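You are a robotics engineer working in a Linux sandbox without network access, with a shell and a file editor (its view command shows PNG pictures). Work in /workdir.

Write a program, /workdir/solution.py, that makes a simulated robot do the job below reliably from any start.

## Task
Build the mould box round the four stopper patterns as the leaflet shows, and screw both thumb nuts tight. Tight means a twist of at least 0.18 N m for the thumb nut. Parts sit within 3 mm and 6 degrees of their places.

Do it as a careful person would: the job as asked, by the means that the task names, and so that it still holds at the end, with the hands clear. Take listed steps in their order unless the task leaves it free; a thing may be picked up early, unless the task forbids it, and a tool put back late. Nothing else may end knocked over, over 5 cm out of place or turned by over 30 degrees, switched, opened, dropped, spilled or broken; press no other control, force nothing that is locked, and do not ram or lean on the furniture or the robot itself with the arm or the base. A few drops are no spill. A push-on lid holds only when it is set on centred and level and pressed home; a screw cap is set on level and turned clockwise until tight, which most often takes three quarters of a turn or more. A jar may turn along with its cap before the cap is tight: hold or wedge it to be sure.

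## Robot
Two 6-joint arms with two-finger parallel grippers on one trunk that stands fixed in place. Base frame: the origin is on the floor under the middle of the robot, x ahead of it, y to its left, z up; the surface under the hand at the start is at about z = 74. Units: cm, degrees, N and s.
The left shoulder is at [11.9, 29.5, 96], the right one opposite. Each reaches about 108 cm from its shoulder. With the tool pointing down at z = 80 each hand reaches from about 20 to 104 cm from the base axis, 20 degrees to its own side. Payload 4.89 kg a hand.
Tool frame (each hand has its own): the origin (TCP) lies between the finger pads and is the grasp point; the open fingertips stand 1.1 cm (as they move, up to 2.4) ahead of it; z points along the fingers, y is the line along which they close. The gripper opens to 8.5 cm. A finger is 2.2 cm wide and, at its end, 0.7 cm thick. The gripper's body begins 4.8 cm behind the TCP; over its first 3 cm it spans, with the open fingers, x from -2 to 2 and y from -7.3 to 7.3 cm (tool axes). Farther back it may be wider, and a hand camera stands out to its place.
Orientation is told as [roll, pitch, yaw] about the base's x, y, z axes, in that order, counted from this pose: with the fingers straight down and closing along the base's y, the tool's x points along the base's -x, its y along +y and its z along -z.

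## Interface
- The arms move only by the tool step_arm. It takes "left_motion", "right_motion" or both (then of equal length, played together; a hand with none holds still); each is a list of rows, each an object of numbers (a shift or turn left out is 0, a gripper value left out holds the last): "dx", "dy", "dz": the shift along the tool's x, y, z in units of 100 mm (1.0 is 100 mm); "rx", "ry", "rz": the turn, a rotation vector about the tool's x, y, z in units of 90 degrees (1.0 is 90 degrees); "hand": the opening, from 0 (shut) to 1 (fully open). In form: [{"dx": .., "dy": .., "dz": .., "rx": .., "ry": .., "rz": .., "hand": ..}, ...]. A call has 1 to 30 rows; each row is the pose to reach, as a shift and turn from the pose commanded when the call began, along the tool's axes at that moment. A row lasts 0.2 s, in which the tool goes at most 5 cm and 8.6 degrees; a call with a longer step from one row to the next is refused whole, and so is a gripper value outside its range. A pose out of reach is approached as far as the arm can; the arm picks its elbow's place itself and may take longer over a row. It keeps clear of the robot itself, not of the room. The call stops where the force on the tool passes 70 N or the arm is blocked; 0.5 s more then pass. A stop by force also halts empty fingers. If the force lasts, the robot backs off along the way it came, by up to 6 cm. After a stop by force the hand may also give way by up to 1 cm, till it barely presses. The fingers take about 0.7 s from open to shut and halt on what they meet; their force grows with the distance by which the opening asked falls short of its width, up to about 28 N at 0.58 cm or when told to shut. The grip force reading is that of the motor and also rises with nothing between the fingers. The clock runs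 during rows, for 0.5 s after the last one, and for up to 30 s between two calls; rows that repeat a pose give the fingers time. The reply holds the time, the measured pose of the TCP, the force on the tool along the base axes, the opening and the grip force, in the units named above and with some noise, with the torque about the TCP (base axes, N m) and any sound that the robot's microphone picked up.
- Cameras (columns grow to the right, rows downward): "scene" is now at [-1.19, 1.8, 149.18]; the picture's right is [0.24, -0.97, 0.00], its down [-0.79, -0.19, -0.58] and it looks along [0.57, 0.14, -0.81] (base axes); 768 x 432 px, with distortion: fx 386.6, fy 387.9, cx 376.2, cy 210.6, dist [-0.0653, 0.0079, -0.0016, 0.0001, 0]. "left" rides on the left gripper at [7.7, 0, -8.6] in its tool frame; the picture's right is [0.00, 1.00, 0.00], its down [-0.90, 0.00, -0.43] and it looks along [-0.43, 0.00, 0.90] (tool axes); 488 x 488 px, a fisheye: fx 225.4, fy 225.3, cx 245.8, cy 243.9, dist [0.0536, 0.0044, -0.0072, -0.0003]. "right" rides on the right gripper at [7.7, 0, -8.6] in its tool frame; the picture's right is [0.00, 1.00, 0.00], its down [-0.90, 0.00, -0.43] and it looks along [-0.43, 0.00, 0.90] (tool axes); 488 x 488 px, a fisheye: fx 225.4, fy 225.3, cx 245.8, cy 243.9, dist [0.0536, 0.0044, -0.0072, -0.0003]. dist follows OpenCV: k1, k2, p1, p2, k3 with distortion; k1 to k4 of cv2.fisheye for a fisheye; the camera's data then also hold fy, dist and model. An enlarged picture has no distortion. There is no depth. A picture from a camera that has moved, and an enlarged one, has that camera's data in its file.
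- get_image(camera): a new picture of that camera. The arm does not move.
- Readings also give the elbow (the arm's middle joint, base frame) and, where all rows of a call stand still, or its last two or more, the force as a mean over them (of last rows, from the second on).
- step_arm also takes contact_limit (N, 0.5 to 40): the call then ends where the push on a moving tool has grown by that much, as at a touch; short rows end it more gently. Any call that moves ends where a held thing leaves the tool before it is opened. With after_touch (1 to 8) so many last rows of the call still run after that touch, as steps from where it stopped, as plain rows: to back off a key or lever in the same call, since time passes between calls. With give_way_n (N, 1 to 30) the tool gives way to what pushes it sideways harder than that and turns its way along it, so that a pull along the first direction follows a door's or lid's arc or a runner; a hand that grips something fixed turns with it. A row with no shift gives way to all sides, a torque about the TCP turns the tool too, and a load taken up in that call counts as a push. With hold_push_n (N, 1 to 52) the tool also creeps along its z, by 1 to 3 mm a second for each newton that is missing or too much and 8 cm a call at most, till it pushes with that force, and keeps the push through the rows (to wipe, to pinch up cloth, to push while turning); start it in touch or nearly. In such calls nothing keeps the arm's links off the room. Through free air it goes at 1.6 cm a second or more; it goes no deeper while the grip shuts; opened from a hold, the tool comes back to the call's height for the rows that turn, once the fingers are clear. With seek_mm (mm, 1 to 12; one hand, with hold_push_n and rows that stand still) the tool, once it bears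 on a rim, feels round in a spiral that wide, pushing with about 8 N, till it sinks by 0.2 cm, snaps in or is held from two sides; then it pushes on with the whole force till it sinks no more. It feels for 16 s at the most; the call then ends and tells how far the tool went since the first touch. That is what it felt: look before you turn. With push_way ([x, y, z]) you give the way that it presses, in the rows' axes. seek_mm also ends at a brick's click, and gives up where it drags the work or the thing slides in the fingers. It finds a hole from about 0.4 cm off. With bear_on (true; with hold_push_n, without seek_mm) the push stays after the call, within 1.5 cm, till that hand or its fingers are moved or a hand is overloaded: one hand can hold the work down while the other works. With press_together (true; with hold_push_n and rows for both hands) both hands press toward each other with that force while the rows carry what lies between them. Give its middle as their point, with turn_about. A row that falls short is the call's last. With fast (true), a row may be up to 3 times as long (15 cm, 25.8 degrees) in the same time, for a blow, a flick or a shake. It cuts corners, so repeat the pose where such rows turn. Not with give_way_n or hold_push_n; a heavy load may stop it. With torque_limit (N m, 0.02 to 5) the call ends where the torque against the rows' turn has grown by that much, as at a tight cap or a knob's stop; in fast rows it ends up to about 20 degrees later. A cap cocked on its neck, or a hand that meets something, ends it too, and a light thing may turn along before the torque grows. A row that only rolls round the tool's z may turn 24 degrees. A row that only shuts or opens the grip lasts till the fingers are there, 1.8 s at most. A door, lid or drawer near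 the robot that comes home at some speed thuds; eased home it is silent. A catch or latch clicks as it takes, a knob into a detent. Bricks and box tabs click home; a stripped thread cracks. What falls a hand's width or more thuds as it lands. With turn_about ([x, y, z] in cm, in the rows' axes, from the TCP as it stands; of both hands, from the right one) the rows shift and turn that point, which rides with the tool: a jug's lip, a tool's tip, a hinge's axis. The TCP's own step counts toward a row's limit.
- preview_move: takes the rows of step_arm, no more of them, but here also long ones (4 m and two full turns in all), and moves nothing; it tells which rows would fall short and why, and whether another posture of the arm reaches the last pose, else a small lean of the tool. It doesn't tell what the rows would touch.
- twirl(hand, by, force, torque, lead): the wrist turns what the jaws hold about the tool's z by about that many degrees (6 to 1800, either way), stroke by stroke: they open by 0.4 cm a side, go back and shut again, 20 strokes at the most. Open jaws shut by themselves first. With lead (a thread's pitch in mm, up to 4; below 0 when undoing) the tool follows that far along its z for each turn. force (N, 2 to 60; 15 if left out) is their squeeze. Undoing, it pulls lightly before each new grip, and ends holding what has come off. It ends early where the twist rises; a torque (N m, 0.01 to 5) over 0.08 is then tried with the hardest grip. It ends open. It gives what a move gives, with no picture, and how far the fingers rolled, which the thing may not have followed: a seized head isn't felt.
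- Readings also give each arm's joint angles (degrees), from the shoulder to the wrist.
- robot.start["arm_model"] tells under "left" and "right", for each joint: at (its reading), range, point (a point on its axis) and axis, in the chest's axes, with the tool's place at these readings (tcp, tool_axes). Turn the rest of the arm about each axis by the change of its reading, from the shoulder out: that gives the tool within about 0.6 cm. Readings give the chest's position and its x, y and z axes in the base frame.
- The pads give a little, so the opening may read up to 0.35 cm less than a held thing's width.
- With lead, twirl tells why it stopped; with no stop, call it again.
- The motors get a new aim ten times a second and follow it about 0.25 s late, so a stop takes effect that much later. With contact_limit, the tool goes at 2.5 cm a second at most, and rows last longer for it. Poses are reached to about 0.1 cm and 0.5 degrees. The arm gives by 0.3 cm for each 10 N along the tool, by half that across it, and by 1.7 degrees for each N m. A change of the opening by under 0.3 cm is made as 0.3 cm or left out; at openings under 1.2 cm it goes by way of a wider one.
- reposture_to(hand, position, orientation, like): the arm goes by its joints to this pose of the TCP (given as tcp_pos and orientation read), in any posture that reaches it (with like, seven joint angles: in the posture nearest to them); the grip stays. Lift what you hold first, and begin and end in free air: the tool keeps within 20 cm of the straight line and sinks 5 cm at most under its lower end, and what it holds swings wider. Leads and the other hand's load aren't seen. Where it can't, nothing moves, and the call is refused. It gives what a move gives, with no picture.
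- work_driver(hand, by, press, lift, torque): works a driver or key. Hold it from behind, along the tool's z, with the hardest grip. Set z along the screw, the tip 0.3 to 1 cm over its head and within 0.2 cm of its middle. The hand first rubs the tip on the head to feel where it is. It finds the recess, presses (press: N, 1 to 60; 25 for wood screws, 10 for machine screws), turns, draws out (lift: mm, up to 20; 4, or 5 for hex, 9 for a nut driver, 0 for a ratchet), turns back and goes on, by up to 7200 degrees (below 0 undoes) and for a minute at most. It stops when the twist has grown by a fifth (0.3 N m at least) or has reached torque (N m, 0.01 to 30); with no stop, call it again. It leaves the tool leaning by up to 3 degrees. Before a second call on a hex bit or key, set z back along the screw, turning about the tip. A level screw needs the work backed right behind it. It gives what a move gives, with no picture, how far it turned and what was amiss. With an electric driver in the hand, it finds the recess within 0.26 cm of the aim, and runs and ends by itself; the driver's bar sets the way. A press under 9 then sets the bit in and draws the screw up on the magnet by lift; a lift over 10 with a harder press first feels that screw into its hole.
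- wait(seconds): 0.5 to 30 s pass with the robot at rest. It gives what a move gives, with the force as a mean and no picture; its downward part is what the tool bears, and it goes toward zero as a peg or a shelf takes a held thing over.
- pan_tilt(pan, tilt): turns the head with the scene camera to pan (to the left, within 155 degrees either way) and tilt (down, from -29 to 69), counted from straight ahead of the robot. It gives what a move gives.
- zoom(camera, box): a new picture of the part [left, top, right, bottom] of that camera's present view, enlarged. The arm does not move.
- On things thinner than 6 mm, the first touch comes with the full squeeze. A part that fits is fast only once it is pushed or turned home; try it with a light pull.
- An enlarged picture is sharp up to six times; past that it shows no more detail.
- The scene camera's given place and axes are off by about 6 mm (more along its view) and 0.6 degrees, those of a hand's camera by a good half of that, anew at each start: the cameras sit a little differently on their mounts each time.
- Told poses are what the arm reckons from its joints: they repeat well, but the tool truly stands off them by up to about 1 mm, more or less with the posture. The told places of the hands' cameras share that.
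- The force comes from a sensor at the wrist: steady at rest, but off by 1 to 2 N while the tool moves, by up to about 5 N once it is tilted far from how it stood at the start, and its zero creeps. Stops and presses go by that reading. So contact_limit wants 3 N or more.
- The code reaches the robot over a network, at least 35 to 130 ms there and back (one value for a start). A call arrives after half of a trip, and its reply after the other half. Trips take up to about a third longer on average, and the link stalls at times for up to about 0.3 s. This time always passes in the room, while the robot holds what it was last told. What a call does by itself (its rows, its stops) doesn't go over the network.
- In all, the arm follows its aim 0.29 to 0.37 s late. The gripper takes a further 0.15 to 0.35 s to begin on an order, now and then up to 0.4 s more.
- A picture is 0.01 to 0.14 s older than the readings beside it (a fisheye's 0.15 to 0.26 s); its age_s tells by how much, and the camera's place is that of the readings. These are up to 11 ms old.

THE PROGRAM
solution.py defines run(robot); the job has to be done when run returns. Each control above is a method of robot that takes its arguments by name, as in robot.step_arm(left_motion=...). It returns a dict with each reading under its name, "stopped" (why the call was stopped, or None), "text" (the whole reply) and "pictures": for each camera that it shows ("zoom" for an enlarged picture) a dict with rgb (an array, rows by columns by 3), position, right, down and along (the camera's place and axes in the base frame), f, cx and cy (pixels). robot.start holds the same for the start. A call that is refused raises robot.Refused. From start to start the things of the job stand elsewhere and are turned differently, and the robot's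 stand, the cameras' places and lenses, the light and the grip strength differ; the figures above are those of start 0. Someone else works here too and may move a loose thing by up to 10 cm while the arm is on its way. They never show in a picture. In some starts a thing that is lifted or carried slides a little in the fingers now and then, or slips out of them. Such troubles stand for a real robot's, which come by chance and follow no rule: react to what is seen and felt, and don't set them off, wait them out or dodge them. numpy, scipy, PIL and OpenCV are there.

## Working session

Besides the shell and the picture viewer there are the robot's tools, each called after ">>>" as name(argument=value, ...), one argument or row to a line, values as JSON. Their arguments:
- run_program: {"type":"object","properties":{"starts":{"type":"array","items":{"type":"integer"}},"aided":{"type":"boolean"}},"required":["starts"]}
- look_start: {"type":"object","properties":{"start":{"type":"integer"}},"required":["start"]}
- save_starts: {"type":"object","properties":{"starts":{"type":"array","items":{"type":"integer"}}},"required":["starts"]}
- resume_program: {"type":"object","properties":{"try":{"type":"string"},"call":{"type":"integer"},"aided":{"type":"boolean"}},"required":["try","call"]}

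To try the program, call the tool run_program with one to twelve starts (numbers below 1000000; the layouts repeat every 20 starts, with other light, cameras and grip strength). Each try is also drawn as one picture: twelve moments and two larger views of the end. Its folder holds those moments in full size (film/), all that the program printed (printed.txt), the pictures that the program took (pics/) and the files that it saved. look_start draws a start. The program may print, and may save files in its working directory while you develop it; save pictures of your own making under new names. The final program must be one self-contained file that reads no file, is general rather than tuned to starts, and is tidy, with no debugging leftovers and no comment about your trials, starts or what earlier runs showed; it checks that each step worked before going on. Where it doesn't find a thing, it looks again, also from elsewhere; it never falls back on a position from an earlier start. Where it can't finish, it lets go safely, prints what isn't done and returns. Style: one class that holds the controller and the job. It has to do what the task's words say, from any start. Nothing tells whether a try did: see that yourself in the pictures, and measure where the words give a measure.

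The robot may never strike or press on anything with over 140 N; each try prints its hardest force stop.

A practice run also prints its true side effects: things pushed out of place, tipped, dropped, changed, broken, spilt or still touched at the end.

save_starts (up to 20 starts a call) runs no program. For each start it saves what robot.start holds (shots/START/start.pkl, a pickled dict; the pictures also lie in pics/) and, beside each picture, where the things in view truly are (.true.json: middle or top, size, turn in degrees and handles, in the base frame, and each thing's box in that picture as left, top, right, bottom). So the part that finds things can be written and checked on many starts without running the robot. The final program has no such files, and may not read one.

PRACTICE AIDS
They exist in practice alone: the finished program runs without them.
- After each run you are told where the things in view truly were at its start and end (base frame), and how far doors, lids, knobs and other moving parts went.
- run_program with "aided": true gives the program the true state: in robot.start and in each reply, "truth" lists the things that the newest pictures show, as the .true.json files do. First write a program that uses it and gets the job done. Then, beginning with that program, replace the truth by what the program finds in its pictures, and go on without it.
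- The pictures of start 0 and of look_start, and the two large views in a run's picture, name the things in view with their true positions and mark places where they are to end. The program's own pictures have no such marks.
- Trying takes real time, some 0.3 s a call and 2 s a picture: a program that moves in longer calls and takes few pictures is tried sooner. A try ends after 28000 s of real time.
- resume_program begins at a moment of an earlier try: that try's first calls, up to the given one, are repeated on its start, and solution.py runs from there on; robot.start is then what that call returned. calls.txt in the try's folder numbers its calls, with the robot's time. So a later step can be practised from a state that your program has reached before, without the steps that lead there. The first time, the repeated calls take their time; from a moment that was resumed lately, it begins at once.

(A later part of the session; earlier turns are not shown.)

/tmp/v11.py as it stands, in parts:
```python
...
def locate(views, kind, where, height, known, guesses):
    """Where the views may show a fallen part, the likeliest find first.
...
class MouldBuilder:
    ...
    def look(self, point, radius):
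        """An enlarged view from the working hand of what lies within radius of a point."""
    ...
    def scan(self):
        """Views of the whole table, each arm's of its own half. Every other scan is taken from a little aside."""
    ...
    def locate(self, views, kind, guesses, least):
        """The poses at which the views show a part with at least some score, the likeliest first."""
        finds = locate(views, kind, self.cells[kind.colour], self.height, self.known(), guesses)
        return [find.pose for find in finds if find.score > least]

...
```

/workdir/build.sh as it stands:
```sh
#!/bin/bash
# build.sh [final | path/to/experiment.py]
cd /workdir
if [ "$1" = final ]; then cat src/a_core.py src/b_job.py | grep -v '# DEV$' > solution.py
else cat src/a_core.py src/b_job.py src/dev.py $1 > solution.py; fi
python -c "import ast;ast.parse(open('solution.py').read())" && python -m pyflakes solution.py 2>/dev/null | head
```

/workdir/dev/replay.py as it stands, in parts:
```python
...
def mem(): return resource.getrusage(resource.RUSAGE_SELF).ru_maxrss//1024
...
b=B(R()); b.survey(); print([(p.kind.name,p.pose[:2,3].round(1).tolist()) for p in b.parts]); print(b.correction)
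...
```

```bash
cd /workdir; cat dev/replay.py > /tmp/rp2.py; cat >> /tmp/rp2.py <<'EOF'
for first,kind,side in ((165,S.LONG_WALL,'left'),(74,S.DOME,'right')):
    b.side=side; b.robot.i=first; views=[b.look(np.array([60.,0,74]),20) for _ in range(4)]
    b.parts=[p for p in b.parts if p.kind is not kind]
    t=time.process_time(); found=b.locate(views,kind,[],0.3)
    print('FIND',kind.name,len(found),hashlib.md5(np.array(found).tobytes()).hexdigest(),'%.1f s'%(time.process_time()-t),mem(),'MB')
b.robot.i=0; views=sum(b.__class__.scan(type('X',(),dict(aside=0,take_turn=lambda s,k:setattr(b,'side',k),travel=lambda *a:None,move=lambda *a,**k:None,look=lambda s,p,r:b.look(p,r)))()).values(),[])
for kind in (S.LONG_WALL,S.DOME):
    t=time.process_time(); found=b.locate(views,kind,[],0.3)
    print('FIND whole',kind.name,len(found),hashlib.md5(np.array(found).tobytes()).hexdigest(),'%.1f s'%(time.process_time()-t),mem(),'MB')
EOF
python /tmp/rp2.py 035_start9009 final_v10.py 2>&1 | grep -v "^\[\|^{\| s [0-9]* MB$" > /tmp/a.txt & python /tmp/rp2.py 035_start9009 /tmp/v11.py 2>&1 | grep "FIND\|Error" > /tmp/b.txt; wait; python /tmp/rp2.py 035_start9009 final_v10.py 2>&1 | grep "FIND\|Error"; echo; cat /tmp/b.txt
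```

```text
FIND long wall 7 a5a4e73d68663b23ff4618cd1b8a64e9 9.3 s 375 MB
FIND locating dome 2 f29b07efd92df79af99619eb5874e2dd 1.3 s 375 MB
FIND whole long wall 26 8110c9a60b46dd6914157009308fd6d4 14.8 s 375 MB
FIND whole locating dome 4 b766268769baffc2d2a950aa69aefb02 1.9 s 375 MB

FIND long wall 7 a5a4e73d68663b23ff4618cd1b8a64e9 9.5 s 204 MB
FIND locating dome 2 f29b07efd92df79af99619eb5874e2dd 1.4 s 204 MB
FIND whole long wall 26 8110c9a60b46dd6914157009308fd6d4 14.5 s 231 MB
FIND whole locating dome 4 b766268769baffc2d2a950aa69aefb02 1.9 s 231 MB
```

```bash
cd /workdir; ./build.sh final; python dev/lint.py; cmp solution.py /tmp/v11.py && cp solution.py final_v11.py && cp -r src src_v11; diff final_v10.py final_v11.py; wc -l solution.py
```

```text
once: ['__init__'] [] []
classes ['MouldBuilder'] lines 2117
604a605,609
> def view_tones(view):
>     """The tones of a view's pixels, shifted so that the table is BROWN."""
>     return tones_of(cv2.GaussianBlur(np.float32(view.rgb), (0, 0), 0.9)) + np.float32(BROWN - view.tone)[:, None, None]
> 
> 
606c611
<     """How well each pixel has the colour, from 0 to 1, judged against the table's tone."""
---
>     """How well each pixel has the colour, from 0 to 1. To save memory, a view keeps only its last score."""
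608c613
<         red, blue, light = view.tones
---
>         red, blue, light = view_tones(view)
609a615
>         view.scores.clear()
892c898
<     for row, x in enumerate(RING_X):
---
>     for (column, colour), (row, x) in product(enumerate(PATTERNS), enumerate(RING_X)):
893a900
>         spots = [(view, spot) for view, spot in spots if pick_pixels(view.free, spot).any()]
895,897c902,903
<         for column, colour in enumerate(PATTERNS):
<             shares[row, column] = sum(pick_pixels(colour_score(view, colour) * view.free, spot).sum()
<                                       for view, spot in spots) / max(shown, 20)
---
>         shares[row, column] = sum(pick_pixels(colour_score(view, colour) * view.free, spot).sum()
>                                   for view, spot in spots) / max(shown, 20)
1097,1100c1103,1104
<     """A picture with its camera, its colours against the table's tone and the hand masked out."""
<     told = camera_pose(picture)
<     tones = tones_of(cv2.GaussianBlur(np.float32(picture["rgb"]), (0, 0), 0.9))
<     tones += np.float32(BROWN - tone)[:, None, None]
---
>     """A picture with its camera, the table's tone in it and the hand masked out."""
>     told, rgb = camera_pose(picture), picture["rgb"]
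1103,1104c1107,1108
<                            rgb=picture["rgb"], light=np.exp(tone[2]), tones=tones, scores={},
<                            free=np.pad(np.ones(np.subtract(tones.shape[1:], 4), np.float32), 2))
---
>                            rgb=rgb, light=np.exp(tone[2]), tone=tone, scores={},
>                            free=np.pad(np.ones(np.subtract(rgb.shape[:2], 4), np.float32), 2))
1130,1131d1133
<         for view in views:
<             view.scores.pop(kind.colour, None)
1160,1161d1161
<         for view in views:
<             view.scores.pop(colour)
1212c1212
<     steep = np.hypot(*np.gradient(cv2.GaussianBlur(view.tones[2], (0, 0), 0.8)))
---
>     steep = np.hypot(*np.gradient(cv2.GaussianBlur(view_tones(view)[2], (0, 0), 0.8)))
2117 solution.py
```

>>> run_program(
  starts=[50,10000,9010,9011,9012,9013,9014,9015,9016,9017,9018,9019],
)

```text
start 50: the program ran to its end; ended at 1839 s after 757 calls; force stops 0; side effects: none; picture: runs/036_start50/film.png
truly, at the start (base frame, cm): mould box base middle [71.1, 1.2, 78.8], turned -87.0 degrees; ball stopper pattern middle [53.8, -31.2, 76.2], turned -79.0 degrees; faceted stopper pattern middle [52.9, -38.4, 76.2], turned 161.0 degrees; pointed stopper pattern middle [67.6, -25.8, 76.5], turned -119.0 degrees; drum stopper pattern middle [81.2, -24.7, 76.0], turned 73.0 degrees; locating dome middle [80.3, -14.4, 74.9], turned 17.0 degrees; locating dome middle [81.0, -9.6, 74.9], turned 14.0 degrees; locating dome middle [76.7, -19.3, 74.9], turned -136.0 degrees; corner post middle [103.5, 25.8, 77.5], turned -24.0 degrees; corner post middle [91.1, 30.6, 77.5], turned -82.0 degrees; corner post middle [61.3, 35.2, 77.5], turned -121.0 degrees; corner post middle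 [58.2, -5.3, 77.5], turned 156.0 degrees; long wall middle [71.2, 29.3, 77.5], turned -110.0 degrees; long wall middle [75.4, 27.8, 77.5], turned -110.0 degrees; short wall middle [81.1, 30.9, 77.5], turned -110.0 degrees; short wall middle [77.9, 21.8, 77.5], turned -110.0 degrees
truly, at the end (base frame, cm): mould box base middle [71.1, 1.1, 78.8], turned -87.0 degrees; ball stopper pattern middle [70.9, 6.2, 78.0], turned 14.0 degrees; faceted stopper pattern middle [71.0, 2.8, 78.0], turned 48.0 degrees; pointed stopper pattern middle [71.2, -0.6, 78.3], turned -26.0 degrees; drum stopper pattern middle [71.3, -4.0, 77.8], turned -163.0 degrees; locating dome middle [68.5, -2.4, 76.7], turned -70.0 degrees; locating dome middle [73.9, -2.1, 76.7], turned 1.0 degrees; locating dome middle [68.2, 4.4, 76.7], turned -133.0 degrees; corner post middle [74.9, 9.8, 78.3], turned 3.0 degrees; corner post middle [75.7, -7.2, 78.3], turned -87.0 degrees; corner post middle [66.5, 9.4, 78.3], turned -88.0 degrees; corner post middle [67.3, -7.6, 78.3], turned 92.0 degrees; long wall middle [66.9, 0.9, 78.8], turned 93.0 degrees; long wall middle [75.3, 1.3, 78.8], turned 93.0 degrees; short wall middle [71.6, -7.3, 78.8], turned -177.0 degrees; short wall middle [70.7, 9.6, 78.8], turned 3.0 degrees
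The mould box is built and both thumb nuts are tight.

start 10000: the program ran to its end; ended at 1494 s after 627 calls; force stops 0; side effects: none; picture: runs/036_start10000/film.png
truly, at the start (base frame, cm): mould box base middle [51.1, 14.5, 78.8], turned -59.0 degrees; ball stopper pattern middle [77.2, -24.7, 76.2], turned 127.0 degrees; faceted stopper pattern middle [35.1, -18.2, 76.2], turned -7.0 degrees; pointed stopper pattern middle [35.0, 1.4, 76.5], turned 45.0 degrees; drum stopper pattern middle [64.5, 33.5, 76.0], turned -28.0 degrees; locating dome middle [59.2, -16.6, 74.9], turned -88.0 degrees; locating dome middle [66.5, 4.7, 74.9], turned 164.0 degrees; locating dome middle [65.7, -5.9, 74.9], turned 92.0 degrees; locating dome middle [63.6, -19.4, 74.9], turned -20.0 degrees; corner post middle [69.5, 58.6, 77.5], turned 11.0 degrees; corner post middle [93.3, 48.5, 77.5], turned 37.0 degrees; corner post middle [67.9, -1.9, 77.5], turned -134.0 degrees; corner post middle [64.8, 46.2, 77.5], turned 126.0 degrees; long wall middle [50.2, 46.4, 77.5], turned -90.0 degrees; long wall middle [54.6, 46.4, 77.5], turned -90.0 degrees; short wall middle [59.0, 51.2, 77.5], turned -90.0 degrees
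truly, at the end (base frame, cm): mould box base middle [51.1, 14.5, 78.8], turned -59.0 degrees; ball stopper pattern middle [48.5, 18.9, 78.0], turned -112.0 degrees; faceted stopper pattern middle [50.2, 16.0, 78.0], turned 30.0 degrees; pointed stopper pattern middle [51.9, 13.0, 78.3], turned 31.0 degrees; drum stopper pattern middle [53.7, 10.2, 77.8], turned -93.0 degrees; locating dome middle [50.4, 10.2, 76.7], turned -72.0 degrees; locating dome middle [47.0, 16.1, 76.7], turned -136.0 degrees; locating dome middle [51.7, 18.8, 76.7], turned -132.0 degrees; locating dome middle [55.1, 13.0, 76.7], turned -20.0 degrees; corner post middle [51.8, 5.1, 78.3], turned -149.0 degrees; corner post middle [50.4, 24.0, 78.3], turned 121.0 degrees; corner post middle [43.2, 19.7, 78.3], turned -59.0 degrees; corner post middle [59.1, 9.4, 78.3], turned 31.0 degrees; long wall middle [54.8, 16.7, 78.8], turned 121.0 degrees; long wall middle [47.5, 12.4, 78.8], turned 121.0 degrees; short wall middle [55.5, 7.2, 78.8], turned -150.0 degrees
The mould box is built and both thumb nuts are tight.

start 9010: the program ran to its end; ended at 1557 s after 655 calls; force stops 0; side effects: none; picture: runs/036_start9010/film.png
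truly, at the start (base frame, cm): mould box base middle [71.1, 1.2, 78.8], turned -87.0 degrees; ball stopper pattern middle [53.8, -31.2, 76.2], turned -79.0 degrees; faceted stopper pattern middle [52.9, -38.4, 76.2], turned 161.0 degrees; pointed stopper pattern middle [67.6, -25.7, 76.5], turned -119.0 degrees; drum stopper pattern middle [81.2, -24.7, 76.0], turned 73.0 degrees; locating dome middle [80.3, -14.4, 74.9], turned 17.0 degrees; locating dome middle [100.0, -25.5, 74.9], turned 80.0 degrees; locating dome middle [81.0, -9.6, 74.9], turned 14.0 degrees; locating dome middle [76.8, -19.2, 74.9], turned -136.0 degrees; corner post middle [103.5, 25.8, 77.5], turned -24.0 degrees; corner post middle [91.1, 30.7, 77.5], turned -82.0 degrees; corner post middle [61.3, 35.2, 77.5], turned -121.0 degrees; corner post middle [58.2, -5.3, 77.5], turned 156.0 degrees; long wall middle [71.2, 29.4, 77.5], turned -110.0 degrees; long wall middle [75.4, 27.9, 77.5], turned -110.0 degrees; short wall middle [81.1, 30.9, 77.5], turned -110.0 degrees
truly, at the end (base frame, cm): mould box base middle [71.0, 1.2, 78.8], turned -87.0 degrees; ball stopper pattern middle [70.8, 6.2, 78.0], turned 13.0 degrees; faceted stopper pattern middle [71.0, 2.9, 78.0], turned 48.0 degrees; pointed stopper pattern middle [71.2, -0.5, 78.3], turned -25.0 degrees; drum stopper pattern middle [71.3, -3.9, 77.8], turned -164.0 degrees; locating dome middle [68.5, -2.3, 76.7], turned -70.0 degrees; locating dome middle [68.1, 4.5, 76.7], turned -133.0 degrees; corner post middle [74.9, 9.8, 78.3], turned 2.0 degrees; corner post middle [75.6, -7.1, 78.3], turned -87.0 degrees; corner post middle [66.5, 9.5, 78.3], turned -86.0 degrees; corner post middle [67.2, -7.5, 78.3], turned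 93.0 degrees; long wall middle [75.3, 1.3, 78.8], turned 92.0 degrees; long wall middle [66.8, 1.0, 78.8], turned 93.0 degrees; short wall middle [71.5, -7.3, 78.8], turned -178.0 degrees; short wall middle [70.7, 9.7, 78.8], turned -178.0 degrees; clamp bar middle [71.0, 1.1, 82.3], turned -88.0 degrees
The mould box is built and both thumb nuts are tight.

start 9011: the program ran to its end; ended at 1531 s after 651 calls; force stops 0; side effects: none; picture: runs/036_start9011/film.png
truly, at the start (base frame, cm): mould box base middle [68.9, 11.0, 78.8], turned -97.0 degrees; ball stopper pattern middle [78.0, -13.5, 76.2], turned -104.0 degrees; faceted stopper pattern middle [50.8, 4.5, 76.2], turned 39.0 degrees; pointed stopper pattern middle [68.8, -8.8, 76.5], turned 42.0 degrees; drum stopper pattern middle [91.2, -25.9, 76.0], turned -173.0 degrees; locating dome middle [67.2, -27.8, 74.9], turned 158.0 degrees; locating dome middle [71.0, -29.1, 74.9], turned -103.0 degrees; locating dome middle [92.0, -21.1, 74.9], turned 1.0 degrees; locating dome middle [67.2, -18.8, 74.9], turned 172.0 degrees; corner post middle [85.3, 46.2, 77.5], turned -117.0 degrees; corner post middle [84.9, 36.3, 77.5], turned 30.0 degrees; corner post middle [52.7, 22.0, 77.5], turned -82.0 degrees; corner post middle [56.0, 31.9, 77.5], turned 109.0 degrees; long wall middle [63.9, 36.2, 77.5], turned -84.0 degrees; long wall middle [68.3, 36.6, 77.5], turned -84.0 degrees; short wall middle [72.2, 41.9, 77.5], turned -84.0 degrees
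truly, at the end (base frame, cm): mould box base middle [68.8, 11.0, 78.8], turned -97.0 degrees; ball stopper pattern middle [69.5, 16.0, 78.0], turned -36.0 degrees; faceted stopper pattern middle [69.1, 12.7, 78.0], turned -8.0 degrees; pointed stopper pattern middle [68.6, 9.3, 78.3], turned 81.0 degrees; drum stopper pattern middle [68.1, 5.9, 77.8], turned -150.0 degrees; locating dome middle [66.6, 14.7, 76.7], turned 150.0 degrees; locating dome middle [65.7, 8.0, 76.7], turned -111.0 degrees; locating dome middle [71.9, 14.0, 76.7], turned 68.0 degrees; locating dome middle [71.0, 7.2, 76.7], turned 149.0 degrees; corner post middle [74.1, 18.8, 78.3], turned -98.0 degrees; corner post middle [71.9, 2.0, 78.3], turned -7.0 degrees; corner post middle [63.5, 3.1, 78.3], turned -97.0 degrees; corner post middle [65.8, 19.9, 78.3], turned 83.0 degrees; long wall middle [73.0, 10.3, 78.8], turned 83.0 degrees; long wall middle [64.6, 11.5, 78.8], turned 82.0 degrees; short wall middle [70.0, 19.4, 78.8], turned 173.0 degrees
The mould box is built and both thumb nuts are tight.

start 9012: the program ran to its end; ended at 1423 s after 628 calls; force stops 0; side effects: none; picture: runs/036_start9012/film.png
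truly, at the start (base frame, cm): mould box base middle [47.9, 7.9, 78.8], turned -8.0 degrees; ball stopper pattern middle [84.7, -22.8, 76.2], turned -41.0 degrees; faceted stopper pattern middle [37.7, -33.0, 76.2], turned 140.0 degrees; pointed stopper pattern middle [60.4, -17.3, 76.5], turned -141.0 degrees; drum stopper pattern middle [57.4, -9.2, 76.0], turned 7.0 degrees; locating dome middle [61.6, -9.0, 74.9], turned -71.0 degrees; locating dome middle [66.4, -0.1, 74.9], turned -63.0 degrees; locating dome middle [46.3, -22.0, 74.9], turned -45.0 degrees; locating dome middle [63.2, -36.8, 74.9], turned 168.0 degrees; corner post middle [73.5, 26.1, 77.5], turned 147.0 degrees; corner post middle [80.3, 42.6, 77.5], turned 28.0 degrees; corner post middle [67.3, 41.6, 77.5], turned -116.0 degrees; corner post middle [59.9, -4.5, 77.5], turned 159.0 degrees; long wall middle [52.4, 40.2, 77.5], turned -83.0 degrees; long wall middle [56.7, 40.7, 77.5], turned -83.0 degrees; short wall middle [60.5, 46.0, 77.5], turned -83.0 degrees
truly, at the end (base frame, cm): mould box base middle [47.9, 7.9, 78.8], turned -7.0 degrees; ball stopper pattern middle [42.8, 8.5, 78.0], turned -93.0 degrees; faceted stopper pattern middle [46.1, 8.1, 78.0], turned -142.0 degrees; pointed stopper pattern middle [49.5, 7.7, 78.3], turned -163.0 degrees; drum stopper pattern middle [52.9, 7.2, 77.8], turned -31.0 degrees; locating dome middle [51.6, 10.2, 76.7], turned 140.0 degrees; locating dome middle [44.2, 5.6, 76.7], turned 22.0 degrees; locating dome middle [50.9, 4.7, 76.7], turned -95.0 degrees; corner post middle [55.7, 2.6, 78.3], turned 173.0 degrees; corner post middle [38.9, 4.8, 78.3], turned -7.0 degrees; corner post middle [40.0, 13.1, 78.3], turned -98.0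 degrees; corner post middle [56.8, 10.9, 78.3], turned 173.0 degrees; long wall middle [48.4, 12.0, 78.8], turned 173.0 degrees; long wall middle [47.4, 3.7, 78.8], turned 173.0 degrees; short wall middle [56.2, 6.7, 78.8], turned 83.0 degrees; short wall middle [39.5, 8.9, 78.8], turned 83.0 degrees
The mould box is built and both thumb nuts are tight.

start 9013: the program ran to its end; ended at 1622 s after 718 calls; force stops 0; side effects: none; picture: runs/036_start9013/film.png
truly, at the start (base frame, cm): mould box base middle [70.2, 4.9, 78.8], turned -89.0 degrees; ball stopper pattern middle [94.4, -32.7, 76.2], turned 30.0 degrees; faceted stopper pattern middle [73.5, -13.6, 76.2], turned 106.0 degrees; pointed stopper pattern middle [81.3, -19.8, 76.5], turned 136.0 degrees; drum stopper pattern middle [52.1, 4.8, 76.0], turned 165.0 degrees; locating dome middle [80.4, -37.2, 74.9], turned -153.0 degrees; locating dome middle [53.8, -32.7, 74.9], turned 60.0 degrees; locating dome middle [66.0, -20.9, 74.9], turned 36.0 degrees; locating dome middle [73.4, -29.7, 74.9], turned 78.0 degrees; corner post middle [89.9, 41.6, 77.5], turned 84.0 degrees; corner post middle [54.0, 11.7, 77.5], turned -62.0 degrees; corner post middle [79.0, 43.0, 77.5], turned 165.0 degrees; corner post middle [52.1, 24.8, 77.5], turned -170.0 degrees; long wall middle [65.1, 36.0, 77.5], turned -88.0 degrees; long wall middle [69.4, 36.2, 77.5], turned -88.0 degrees; short wall middle [73.7, 41.1, 77.5], turned -88.0 degrees
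truly, at the end (base frame, cm): 
The mould box is built and both thumb nuts are tight.

start 9014: the program ran to its end; ended at 1374 s after 597 calls; force stops 0; side effects: none; picture: runs/036_start9014/film.png
truly, at the start (base frame, cm): mould box base middle [57.6, 3.8, 78.8], turned -92.0 degrees; ball stopper pattern middle [70.2, -21.0, 76.2], turned 51.0 degrees; faceted stopper pattern middle [58.8, -16.2, 76.2], turned -173.0 degrees; pointed stopper pattern middle [52.7, -15.9, 76.5], turned -150.0 degrees; drum stopper pattern middle [47.4, -20.0, 76.0], turned 19.0 degrees; locating dome middle [47.3, -8.0, 74.9], turned -132.0 degrees; locating dome middle [80.5, -17.7, 74.9], turned -145.0 degrees; locating dome middle [63.4, -21.8, 74.9], turned -163.0 degrees; locating dome middle [59.1, -22.4, 74.9], turned 60.0 degrees; corner post middle [77.0, 37.5, 77.5], turned 69.0 degrees; corner post middle [88.9, 34.0, 77.5], turned 58.0 degrees; corner post middle [72.3, 45.4, 77.5], turned -134.0 degrees; corner post middle [35.7, 13.9, 77.5], turned -83.0 degrees; long wall middle [51.9, 29.0, 77.5], turned -88.0 degrees; long wall middle [56.3, 29.1, 77.5], turned -88.0 degrees; short wall middle [60.5, 34.1, 77.5], turned -88.0 degrees
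truly, at the end (base frame, cm): mould box base middle [57.5, 3.8, 78.8], turned -92.0 degrees; ball stopper pattern middle [57.6, 8.8, 78.0], turned 80.0 degrees; faceted stopper pattern middle [57.5, 5.4, 78.0], turned -136.0 degrees; pointed stopper pattern middle [57.5, 2.1, 78.3], turned -77.0 degrees; drum stopper pattern middle [57.4, -1.3, 77.8], turned 63.0 degrees; locating dome middle [54.7, 0.5, 76.7], turned -149.0 degrees; locating dome middle [60.2, 7.1, 76.7], turned -71.0 degrees; locating dome middle [60.1, 0.3, 76.7], turned -135.0 degrees; locating dome middle [54.9, 7.3, 76.7], turned 58.0 degrees; corner post middle [53.5, 12.4, 78.3], turned 89.0 degrees; corner post middle [62.0, 12.2, 78.3], turned 178.0 degrees; corner post middle [61.5, -4.8, 78.3], turned 178.0 degrees; corner post middle [53.1, -4.6, 78.3], turned -90.0 degrees; long wall middle [53.3, 3.9, 78.8], turned -92.0 degrees; long wall middle [61.7, 3.7, 78.8], turned -92.0 degrees; short wall middle [57.7, 12.3, 78.8], turned 178.0 degrees
The mould box is built and both thumb nuts are tight.

start 9015: the program ran to its end; ended at 1426 s after 607 calls; force stops 0; side effects: none; picture: runs/036_start9015/film.png
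truly, at the start (base frame, cm): mould box base middle [49.6, 12.5, 78.8], turned -83.0 degrees; ball stopper pattern middle [62.9, 9.0, 76.2], turned 175.0 degrees; faceted stopper pattern middle [71.6, -4.2, 76.2], turned 123.0 degrees; pointed stopper pattern middle [63.9, -21.1, 76.5], turned 72.0 degrees; drum stopper pattern middle [54.8, -33.2, 76.0], turned 87.0 degrees; locating dome middle [37.4, -16.1, 74.9], turned -151.0 degrees; locating dome middle [49.2, -22.2, 74.9], turned 46.0 degrees; locating dome middle [44.8, -12.9, 74.9], turned -8.0 degrees; locating dome middle [68.1, 4.9, 74.9], turned 51.0 degrees; corner post middle [91.9, 49.6, 77.5], turned 89.0 degrees; corner post middle [78.7, 45.5, 77.5], turned 122.0 degrees; corner post middle [42.3, 30.7, 77.5], turned -166.0 degrees; corner post middle [69.7, 22.2, 77.5], turned 171.0 degrees; long wall middle [63.1, 40.4, 77.5], turned -98.0 degrees; long wall middle [67.4, 39.8, 77.5], turned -98.0 degrees; short wall middle [72.4, 43.9, 77.5], turned -98.0 degrees
truly, at the end (base frame, cm): mould box base middle [49.5, 12.6, 78.8], turned -83.0 degrees; ball stopper pattern middle [48.8, 17.7, 78.0], turned 108.0 degrees; faceted stopper pattern middle [49.3, 14.3, 78.0], turned 97.0 degrees; pointed stopper pattern middle [49.7, 10.8, 78.3], turned -160.0 degrees; drum stopper pattern middle [50.1, 7.5, 77.8], turned 121.0 degrees; locating dome middle [52.6, 9.5, 76.7], turned -159.0 degrees; locating dome middle [51.7, 16.3, 76.7], turned 38.0 degrees; locating dome middle [47.2, 8.8, 76.7], turned 44.0 degrees; locating dome middle [46.4, 15.6, 76.7], turned 73.0 degrees; corner post middle [52.6, 21.5, 78.3], turned 98.0 degrees; corner post middle [46.4, 3.6, 78.3], turned 98.0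 degrees; corner post middle [54.7, 4.6, 78.3], turned -173.0 degrees; corner post middle [44.3, 20.5, 78.3], turned -173.0 degrees; long wall middle [53.7, 13.1, 78.8], turned 97.0 degrees; long wall middle [45.4, 12.0, 78.8], turned 97.0 degrees; short wall middle [50.6, 4.1, 78.8], turned -174.0 degrees
The mould box is built and both thumb nuts are tight.

start 9016: the program ran to its end; ended at 1386 s after 603 calls; force stops 0; side effects: none; picture: runs/036_start9016/film.png
truly, at the start (base frame, cm): mould box base middle [64.5, 7.0, 78.8], turned -175.0 degrees; ball stopper pattern middle [60.0, -6.8, 76.2], turned -55.0 degrees; faceted stopper pattern middle [57.7, -15.8, 76.2], turned 119.0 degrees; pointed stopper pattern middle [63.9, -22.4, 76.5], turned -27.0 degrees; drum stopper pattern middle [52.7, -28.2, 76.0], turned 52.0 degrees; locating dome middle [76.5, -19.2, 74.9], turned -105.0 degrees; locating dome middle [87.8, -32.9, 74.9], turned -88.0 degrees; locating dome middle [89.0, -24.8, 74.9], turned 32.0 degrees; locating dome middle [88.2, -19.6, 74.9], turned 22.0 degrees; corner post middle [93.1, 33.7, 77.5], turned -54.0 degrees; corner post middle [76.7, 45.1, 77.5], turned 19.0 degrees; corner post middle [54.4, 20.5, 77.5], turned 141.0 degrees; corner post middle [64.3, 24.3, 77.5], turned 105.0 degrees; long wall middle [68.8, 27.0, 77.5], turned -90.0 degrees; long wall middle [73.2, 27.0, 77.5], turned -90.0 degrees; short wall middle [77.6, 31.8, 77.5], turned -90.0 degrees
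truly, at the end (base frame, cm): mould box base middle [64.5, 6.9, 78.8], turned -175.0 degrees; ball stopper pattern middle [69.5, 7.4, 78.0], turned -66.0 degrees; faceted stopper pattern middle [66.1, 7.1, 78.0], turned 140.0 degrees; pointed stopper pattern middle [62.8, 6.8, 78.3], turned -23.0 degrees; drum stopper pattern middle [59.3, 6.5, 77.8], turned 57.0 degrees; locating dome middle [60.9, 9.3, 76.7], turned -26.0 degrees; locating dome middle [67.6, 9.9, 76.7], turned 7.0 degrees; locating dome middle [61.3, 3.9, 76.7], turned 67.0 degrees; locating dome middle [68.1, 4.5, 76.7], turned 132.0 degrees; corner post middle [56.4, 2.1, 78.3], turned -86.0 degrees; corner post middle [73.3, 3.4, 78.3], turned 6.0 degrees; corner post middle [72.6, 11.8, 78.3], turned -175.0 degrees; corner post middle [55.7, 10.5, 78.3], turned 95.0 degrees; long wall middle [64.8, 2.7, 78.8], turned 5.0 degrees; long wall middle [64.1, 11.1, 78.8], turned 5.0 degrees; short wall middle [72.9, 7.6, 78.8], turned 94.0 degrees
The mould box is built and both thumb nuts are tight.

start 9017: the program ran to its end; ended at 1411 s after 616 calls; force stops 0; side effects: none; picture: runs/036_start9017/film.png
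truly, at the start (base frame, cm): mould box base middle [67.0, 19.5, 78.8], turned -90.0 degrees; ball stopper pattern middle [95.4, -7.5, 76.2], turned 70.0 degrees; faceted stopper pattern middle [51.4, 25.8, 76.2], turned -107.0 degrees; pointed stopper pattern middle [80.4, -5.1, 76.5], turned -115.0 degrees; drum stopper pattern middle [51.4, 5.3, 76.0], turned 134.0 degrees; locating dome middle [72.9, -7.4, 74.9], turned 159.0 degrees; locating dome middle [53.0, 16.9, 74.9], turned -169.0 degrees; locating dome middle [57.6, -9.0, 74.9], turned -178.0 degrees; locating dome middle [82.8, 3.9, 74.9], turned 72.0 degrees; corner post middle [76.3, 28.0, 77.5], turned -10.0 degrees; corner post middle [52.4, 41.8, 77.5], turned -139.0 degrees; corner post middle [98.7, 49.4, 77.5], turned -19.0 degrees; corner post middle [56.2, 29.3, 77.5], turned -174.0 degrees; long wall middle [66.2, 47.0, 77.5], turned -103.0 degrees; long wall middle [70.5, 46.0, 77.5], turned -103.0 degrees; short wall middle [75.8, 49.7, 77.5], turned -103.0 degrees
truly, at the end (base frame, cm): mould box base middle [66.9, 19.6, 78.8], turned -90.0 degrees; ball stopper pattern middle [66.9, 24.7, 78.0], turned -19.0 degrees; faceted stopper pattern middle [66.9, 21.3, 78.0], turned -180.0 degrees; pointed stopper pattern middle [67.0, 17.9, 78.3], turned -145.0 degrees; drum stopper pattern middle [67.0, 14.5, 77.8], turned 74.0 degrees; locating dome middle [64.2, 16.2, 76.7], turned -171.0 degrees; locating dome middle [64.2, 23.0, 76.7], turned -154.0 degrees; locating dome middle [69.6, 16.2, 76.7], turned -148.0 degrees; locating dome middle [69.6, 22.9, 76.7], turned -26.0 degrees; corner post middle [62.8, 11.1, 78.3], turned 0.0 degrees; corner post middle [71.2, 11.1, 78.3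], turned -180.0 degrees; corner post middle [71.1, 28.1, 78.3], turned 1.0 degrees; corner post middle [62.7, 28.0, 78.3], turned -180.0 degrees; long wall middle [62.8, 19.5, 78.8], turned 90.0 degrees; long wall middle [71.2, 19.5, 78.8], turned 90.0 degrees; short wall middle [67.0, 11.1, 78.8], turned -180.0 degrees
The mould box is built and both thumb nuts are tight.

start 9018: the program ran to its end; ended at 1403 s after 617 calls; force stops 0; side effects: none; picture: runs/036_start9018/film.png
truly, at the start (base frame, cm): mould box base middle [62.1, 0.3, 78.8], turned 81.0 degrees; ball stopper pattern middle [73.8, -41.2, 76.2], turned -99.0 degrees; faceted stopper pattern middle [72.1, -31.6, 76.2], turned 107.0 degrees; pointed stopper pattern middle [50.4, -19.2, 76.5], turned -110.0 degrees; drum stopper pattern middle [92.1, -25.2, 76.0], turned 146.0 degrees; locating dome middle [73.4, -22.5, 74.9], turned 146.0 degrees; locating dome middle [81.0, -18.7, 74.9], turned -118.0 degrees; locating dome middle [68.0, -26.8, 74.9], turned -35.0 degrees; locating dome middle [72.4, -16.6, 74.9], turned -149.0 degrees; corner post middle [53.1, 22.9, 77.5], turned 101.0 degrees; corner post middle [80.9, 20.1, 77.5], turned 145.0 degrees; corner post middle [95.4, 40.2, 77.5], turned 170.0 degrees; corner post middle [88.0, 26.0, 77.5], turned -107.0 degrees; long wall middle [62.7, 27.9, 77.5], turned -95.0 degrees; long wall middle [67.1, 27.5, 77.5], turned -95.0 degrees; short wall middle [71.9, 31.9, 77.5], turned -95.0 degrees
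truly, at the end (base frame, cm): mould box base middle [62.0, 0.3, 78.8], turned 81.0 degrees; ball stopper pattern middle [61.3, -4.7, 78.0], turned -32.0 degrees; faceted stopper pattern middle [61.8, -1.5, 78.0], turned -143.0 degrees; pointed stopper pattern middle [62.4, 1.9, 78.3], turned -44.0 degrees; drum stopper pattern middle [62.8, 5.2, 77.8], turned 152.0 degrees; locating dome middle [58.8, -2.7, 76.7], turned 137.0 degrees; locating dome middle [59.9, 4.1, 76.7], turned -43.0 degrees; locating dome middle [65.2, 3.2, 76.7], turned 171.0 degrees; corner post middle [59.2, 9.3, 78.3], turned 81.0 degrees; corner post middle [56.6, -7.5, 78.3], turned 171.0 degrees; corner post middle [67.5, 8.0, 78.3], turned 81.0 degrees; corner post middle [64.9, -8.8, 78.3], turned 171.0 degrees; long wall middle [57.9, 0.8, 78.8], turned 81.0 degrees; long wall middle [66.3, -0.4, 78.8], turned 81.0 degrees; short wall middle [60.9, -8.1, 78.8], turned 172.0 degrees; short wall middle [63.4, 8.6, 78.8], turned -9.0 degrees
The mould box is built and both thumb nuts are tight.

start 9019: the program ran to its end; ended at 1697 s after 755 calls; force stops 0; side effects: none; picture: runs/036_start9019/film.png
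truly, at the start (base frame, cm): mould box base middle [62.8, 14.3, 78.8], turned 78.0 degrees; ball stopper pattern middle [42.6, 16.9, 76.2], turned -20.0 degrees; faceted stopper pattern middle [72.4, -26.5, 76.2], turned -28.0 degrees; pointed stopper pattern middle [52.7, -10.6, 76.5], turned -86.0 degrees; drum stopper pattern middle [46.4, -18.3, 76.0], turned -174.0 degrees; locating dome middle [71.6, -4.5, 74.9], turned 171.0 degrees; locating dome middle [64.3, -9.5, 74.9], turned 15.0 degrees; locating dome middle [55.5, -2.1, 74.9], turned -11.0 degrees; locating dome middle [47.1, -2.4, 74.9], turned 86.0 degrees; corner post middle [68.4, 35.8, 77.5], turned -69.0 degrees; corner post middle [76.4, 55.8, 77.5], turned 173.0 degrees; corner post middle [70.6, 45.8, 77.5], turned 37.0 degrees; corner post middle [59.7, 33.8, 77.5], turned -115.0 degrees; long wall middle [50.1, 52.2, 77.5], turned -106.0 degrees; long wall middle [54.3, 50.9, 77.5], turned -106.0 degrees; short wall middle [59.9, 54.3, 77.5], turned -106.0 degrees
truly, at the end (base frame, cm): mould box base middle [62.7, 14.3, 78.8], turned 78.0 degrees; ball stopper pattern middle [61.7, 9.4, 78.0], turned -106.0 degrees; faceted stopper pattern middle [62.4, 12.7, 78.0], turned -57.0 degrees; pointed stopper pattern middle [63.1, 16.0, 78.3], turned 116.0 degrees; drum stopper pattern middle [63.8, 19.3, 77.8], turned 104.0 degrees; locating dome middle [66.1, 17.1, 76.7], turned -170.0 degrees; locating dome middle [64.7, 10.5, 76.7], turned 33.0 degrees; locating dome middle [59.4, 11.5, 76.7], turned 67.0 degrees; locating dome middle [60.7, 18.2, 76.7], turned 105.0 degrees; corner post middle [60.4, 23.5, 78.3], turned -101.0 degrees; corner post middle [56.9, 6.9, 78.3],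 turned 168.0 degrees; corner post middle [65.2, 5.2, 78.3], turned -12.0 degrees; corner post middle [68.6, 21.8, 78.3], turned -102.0 degrees; long wall middle [66.8, 13.4, 78.8], turned 78.0 degrees; long wall middle [58.7, 15.2, 78.8], turned 78.0 degrees; short wall middle [61.1, 6.0, 78.8], turned 168.0 degrees
The mould box is built and both thumb nuts are tight.
```

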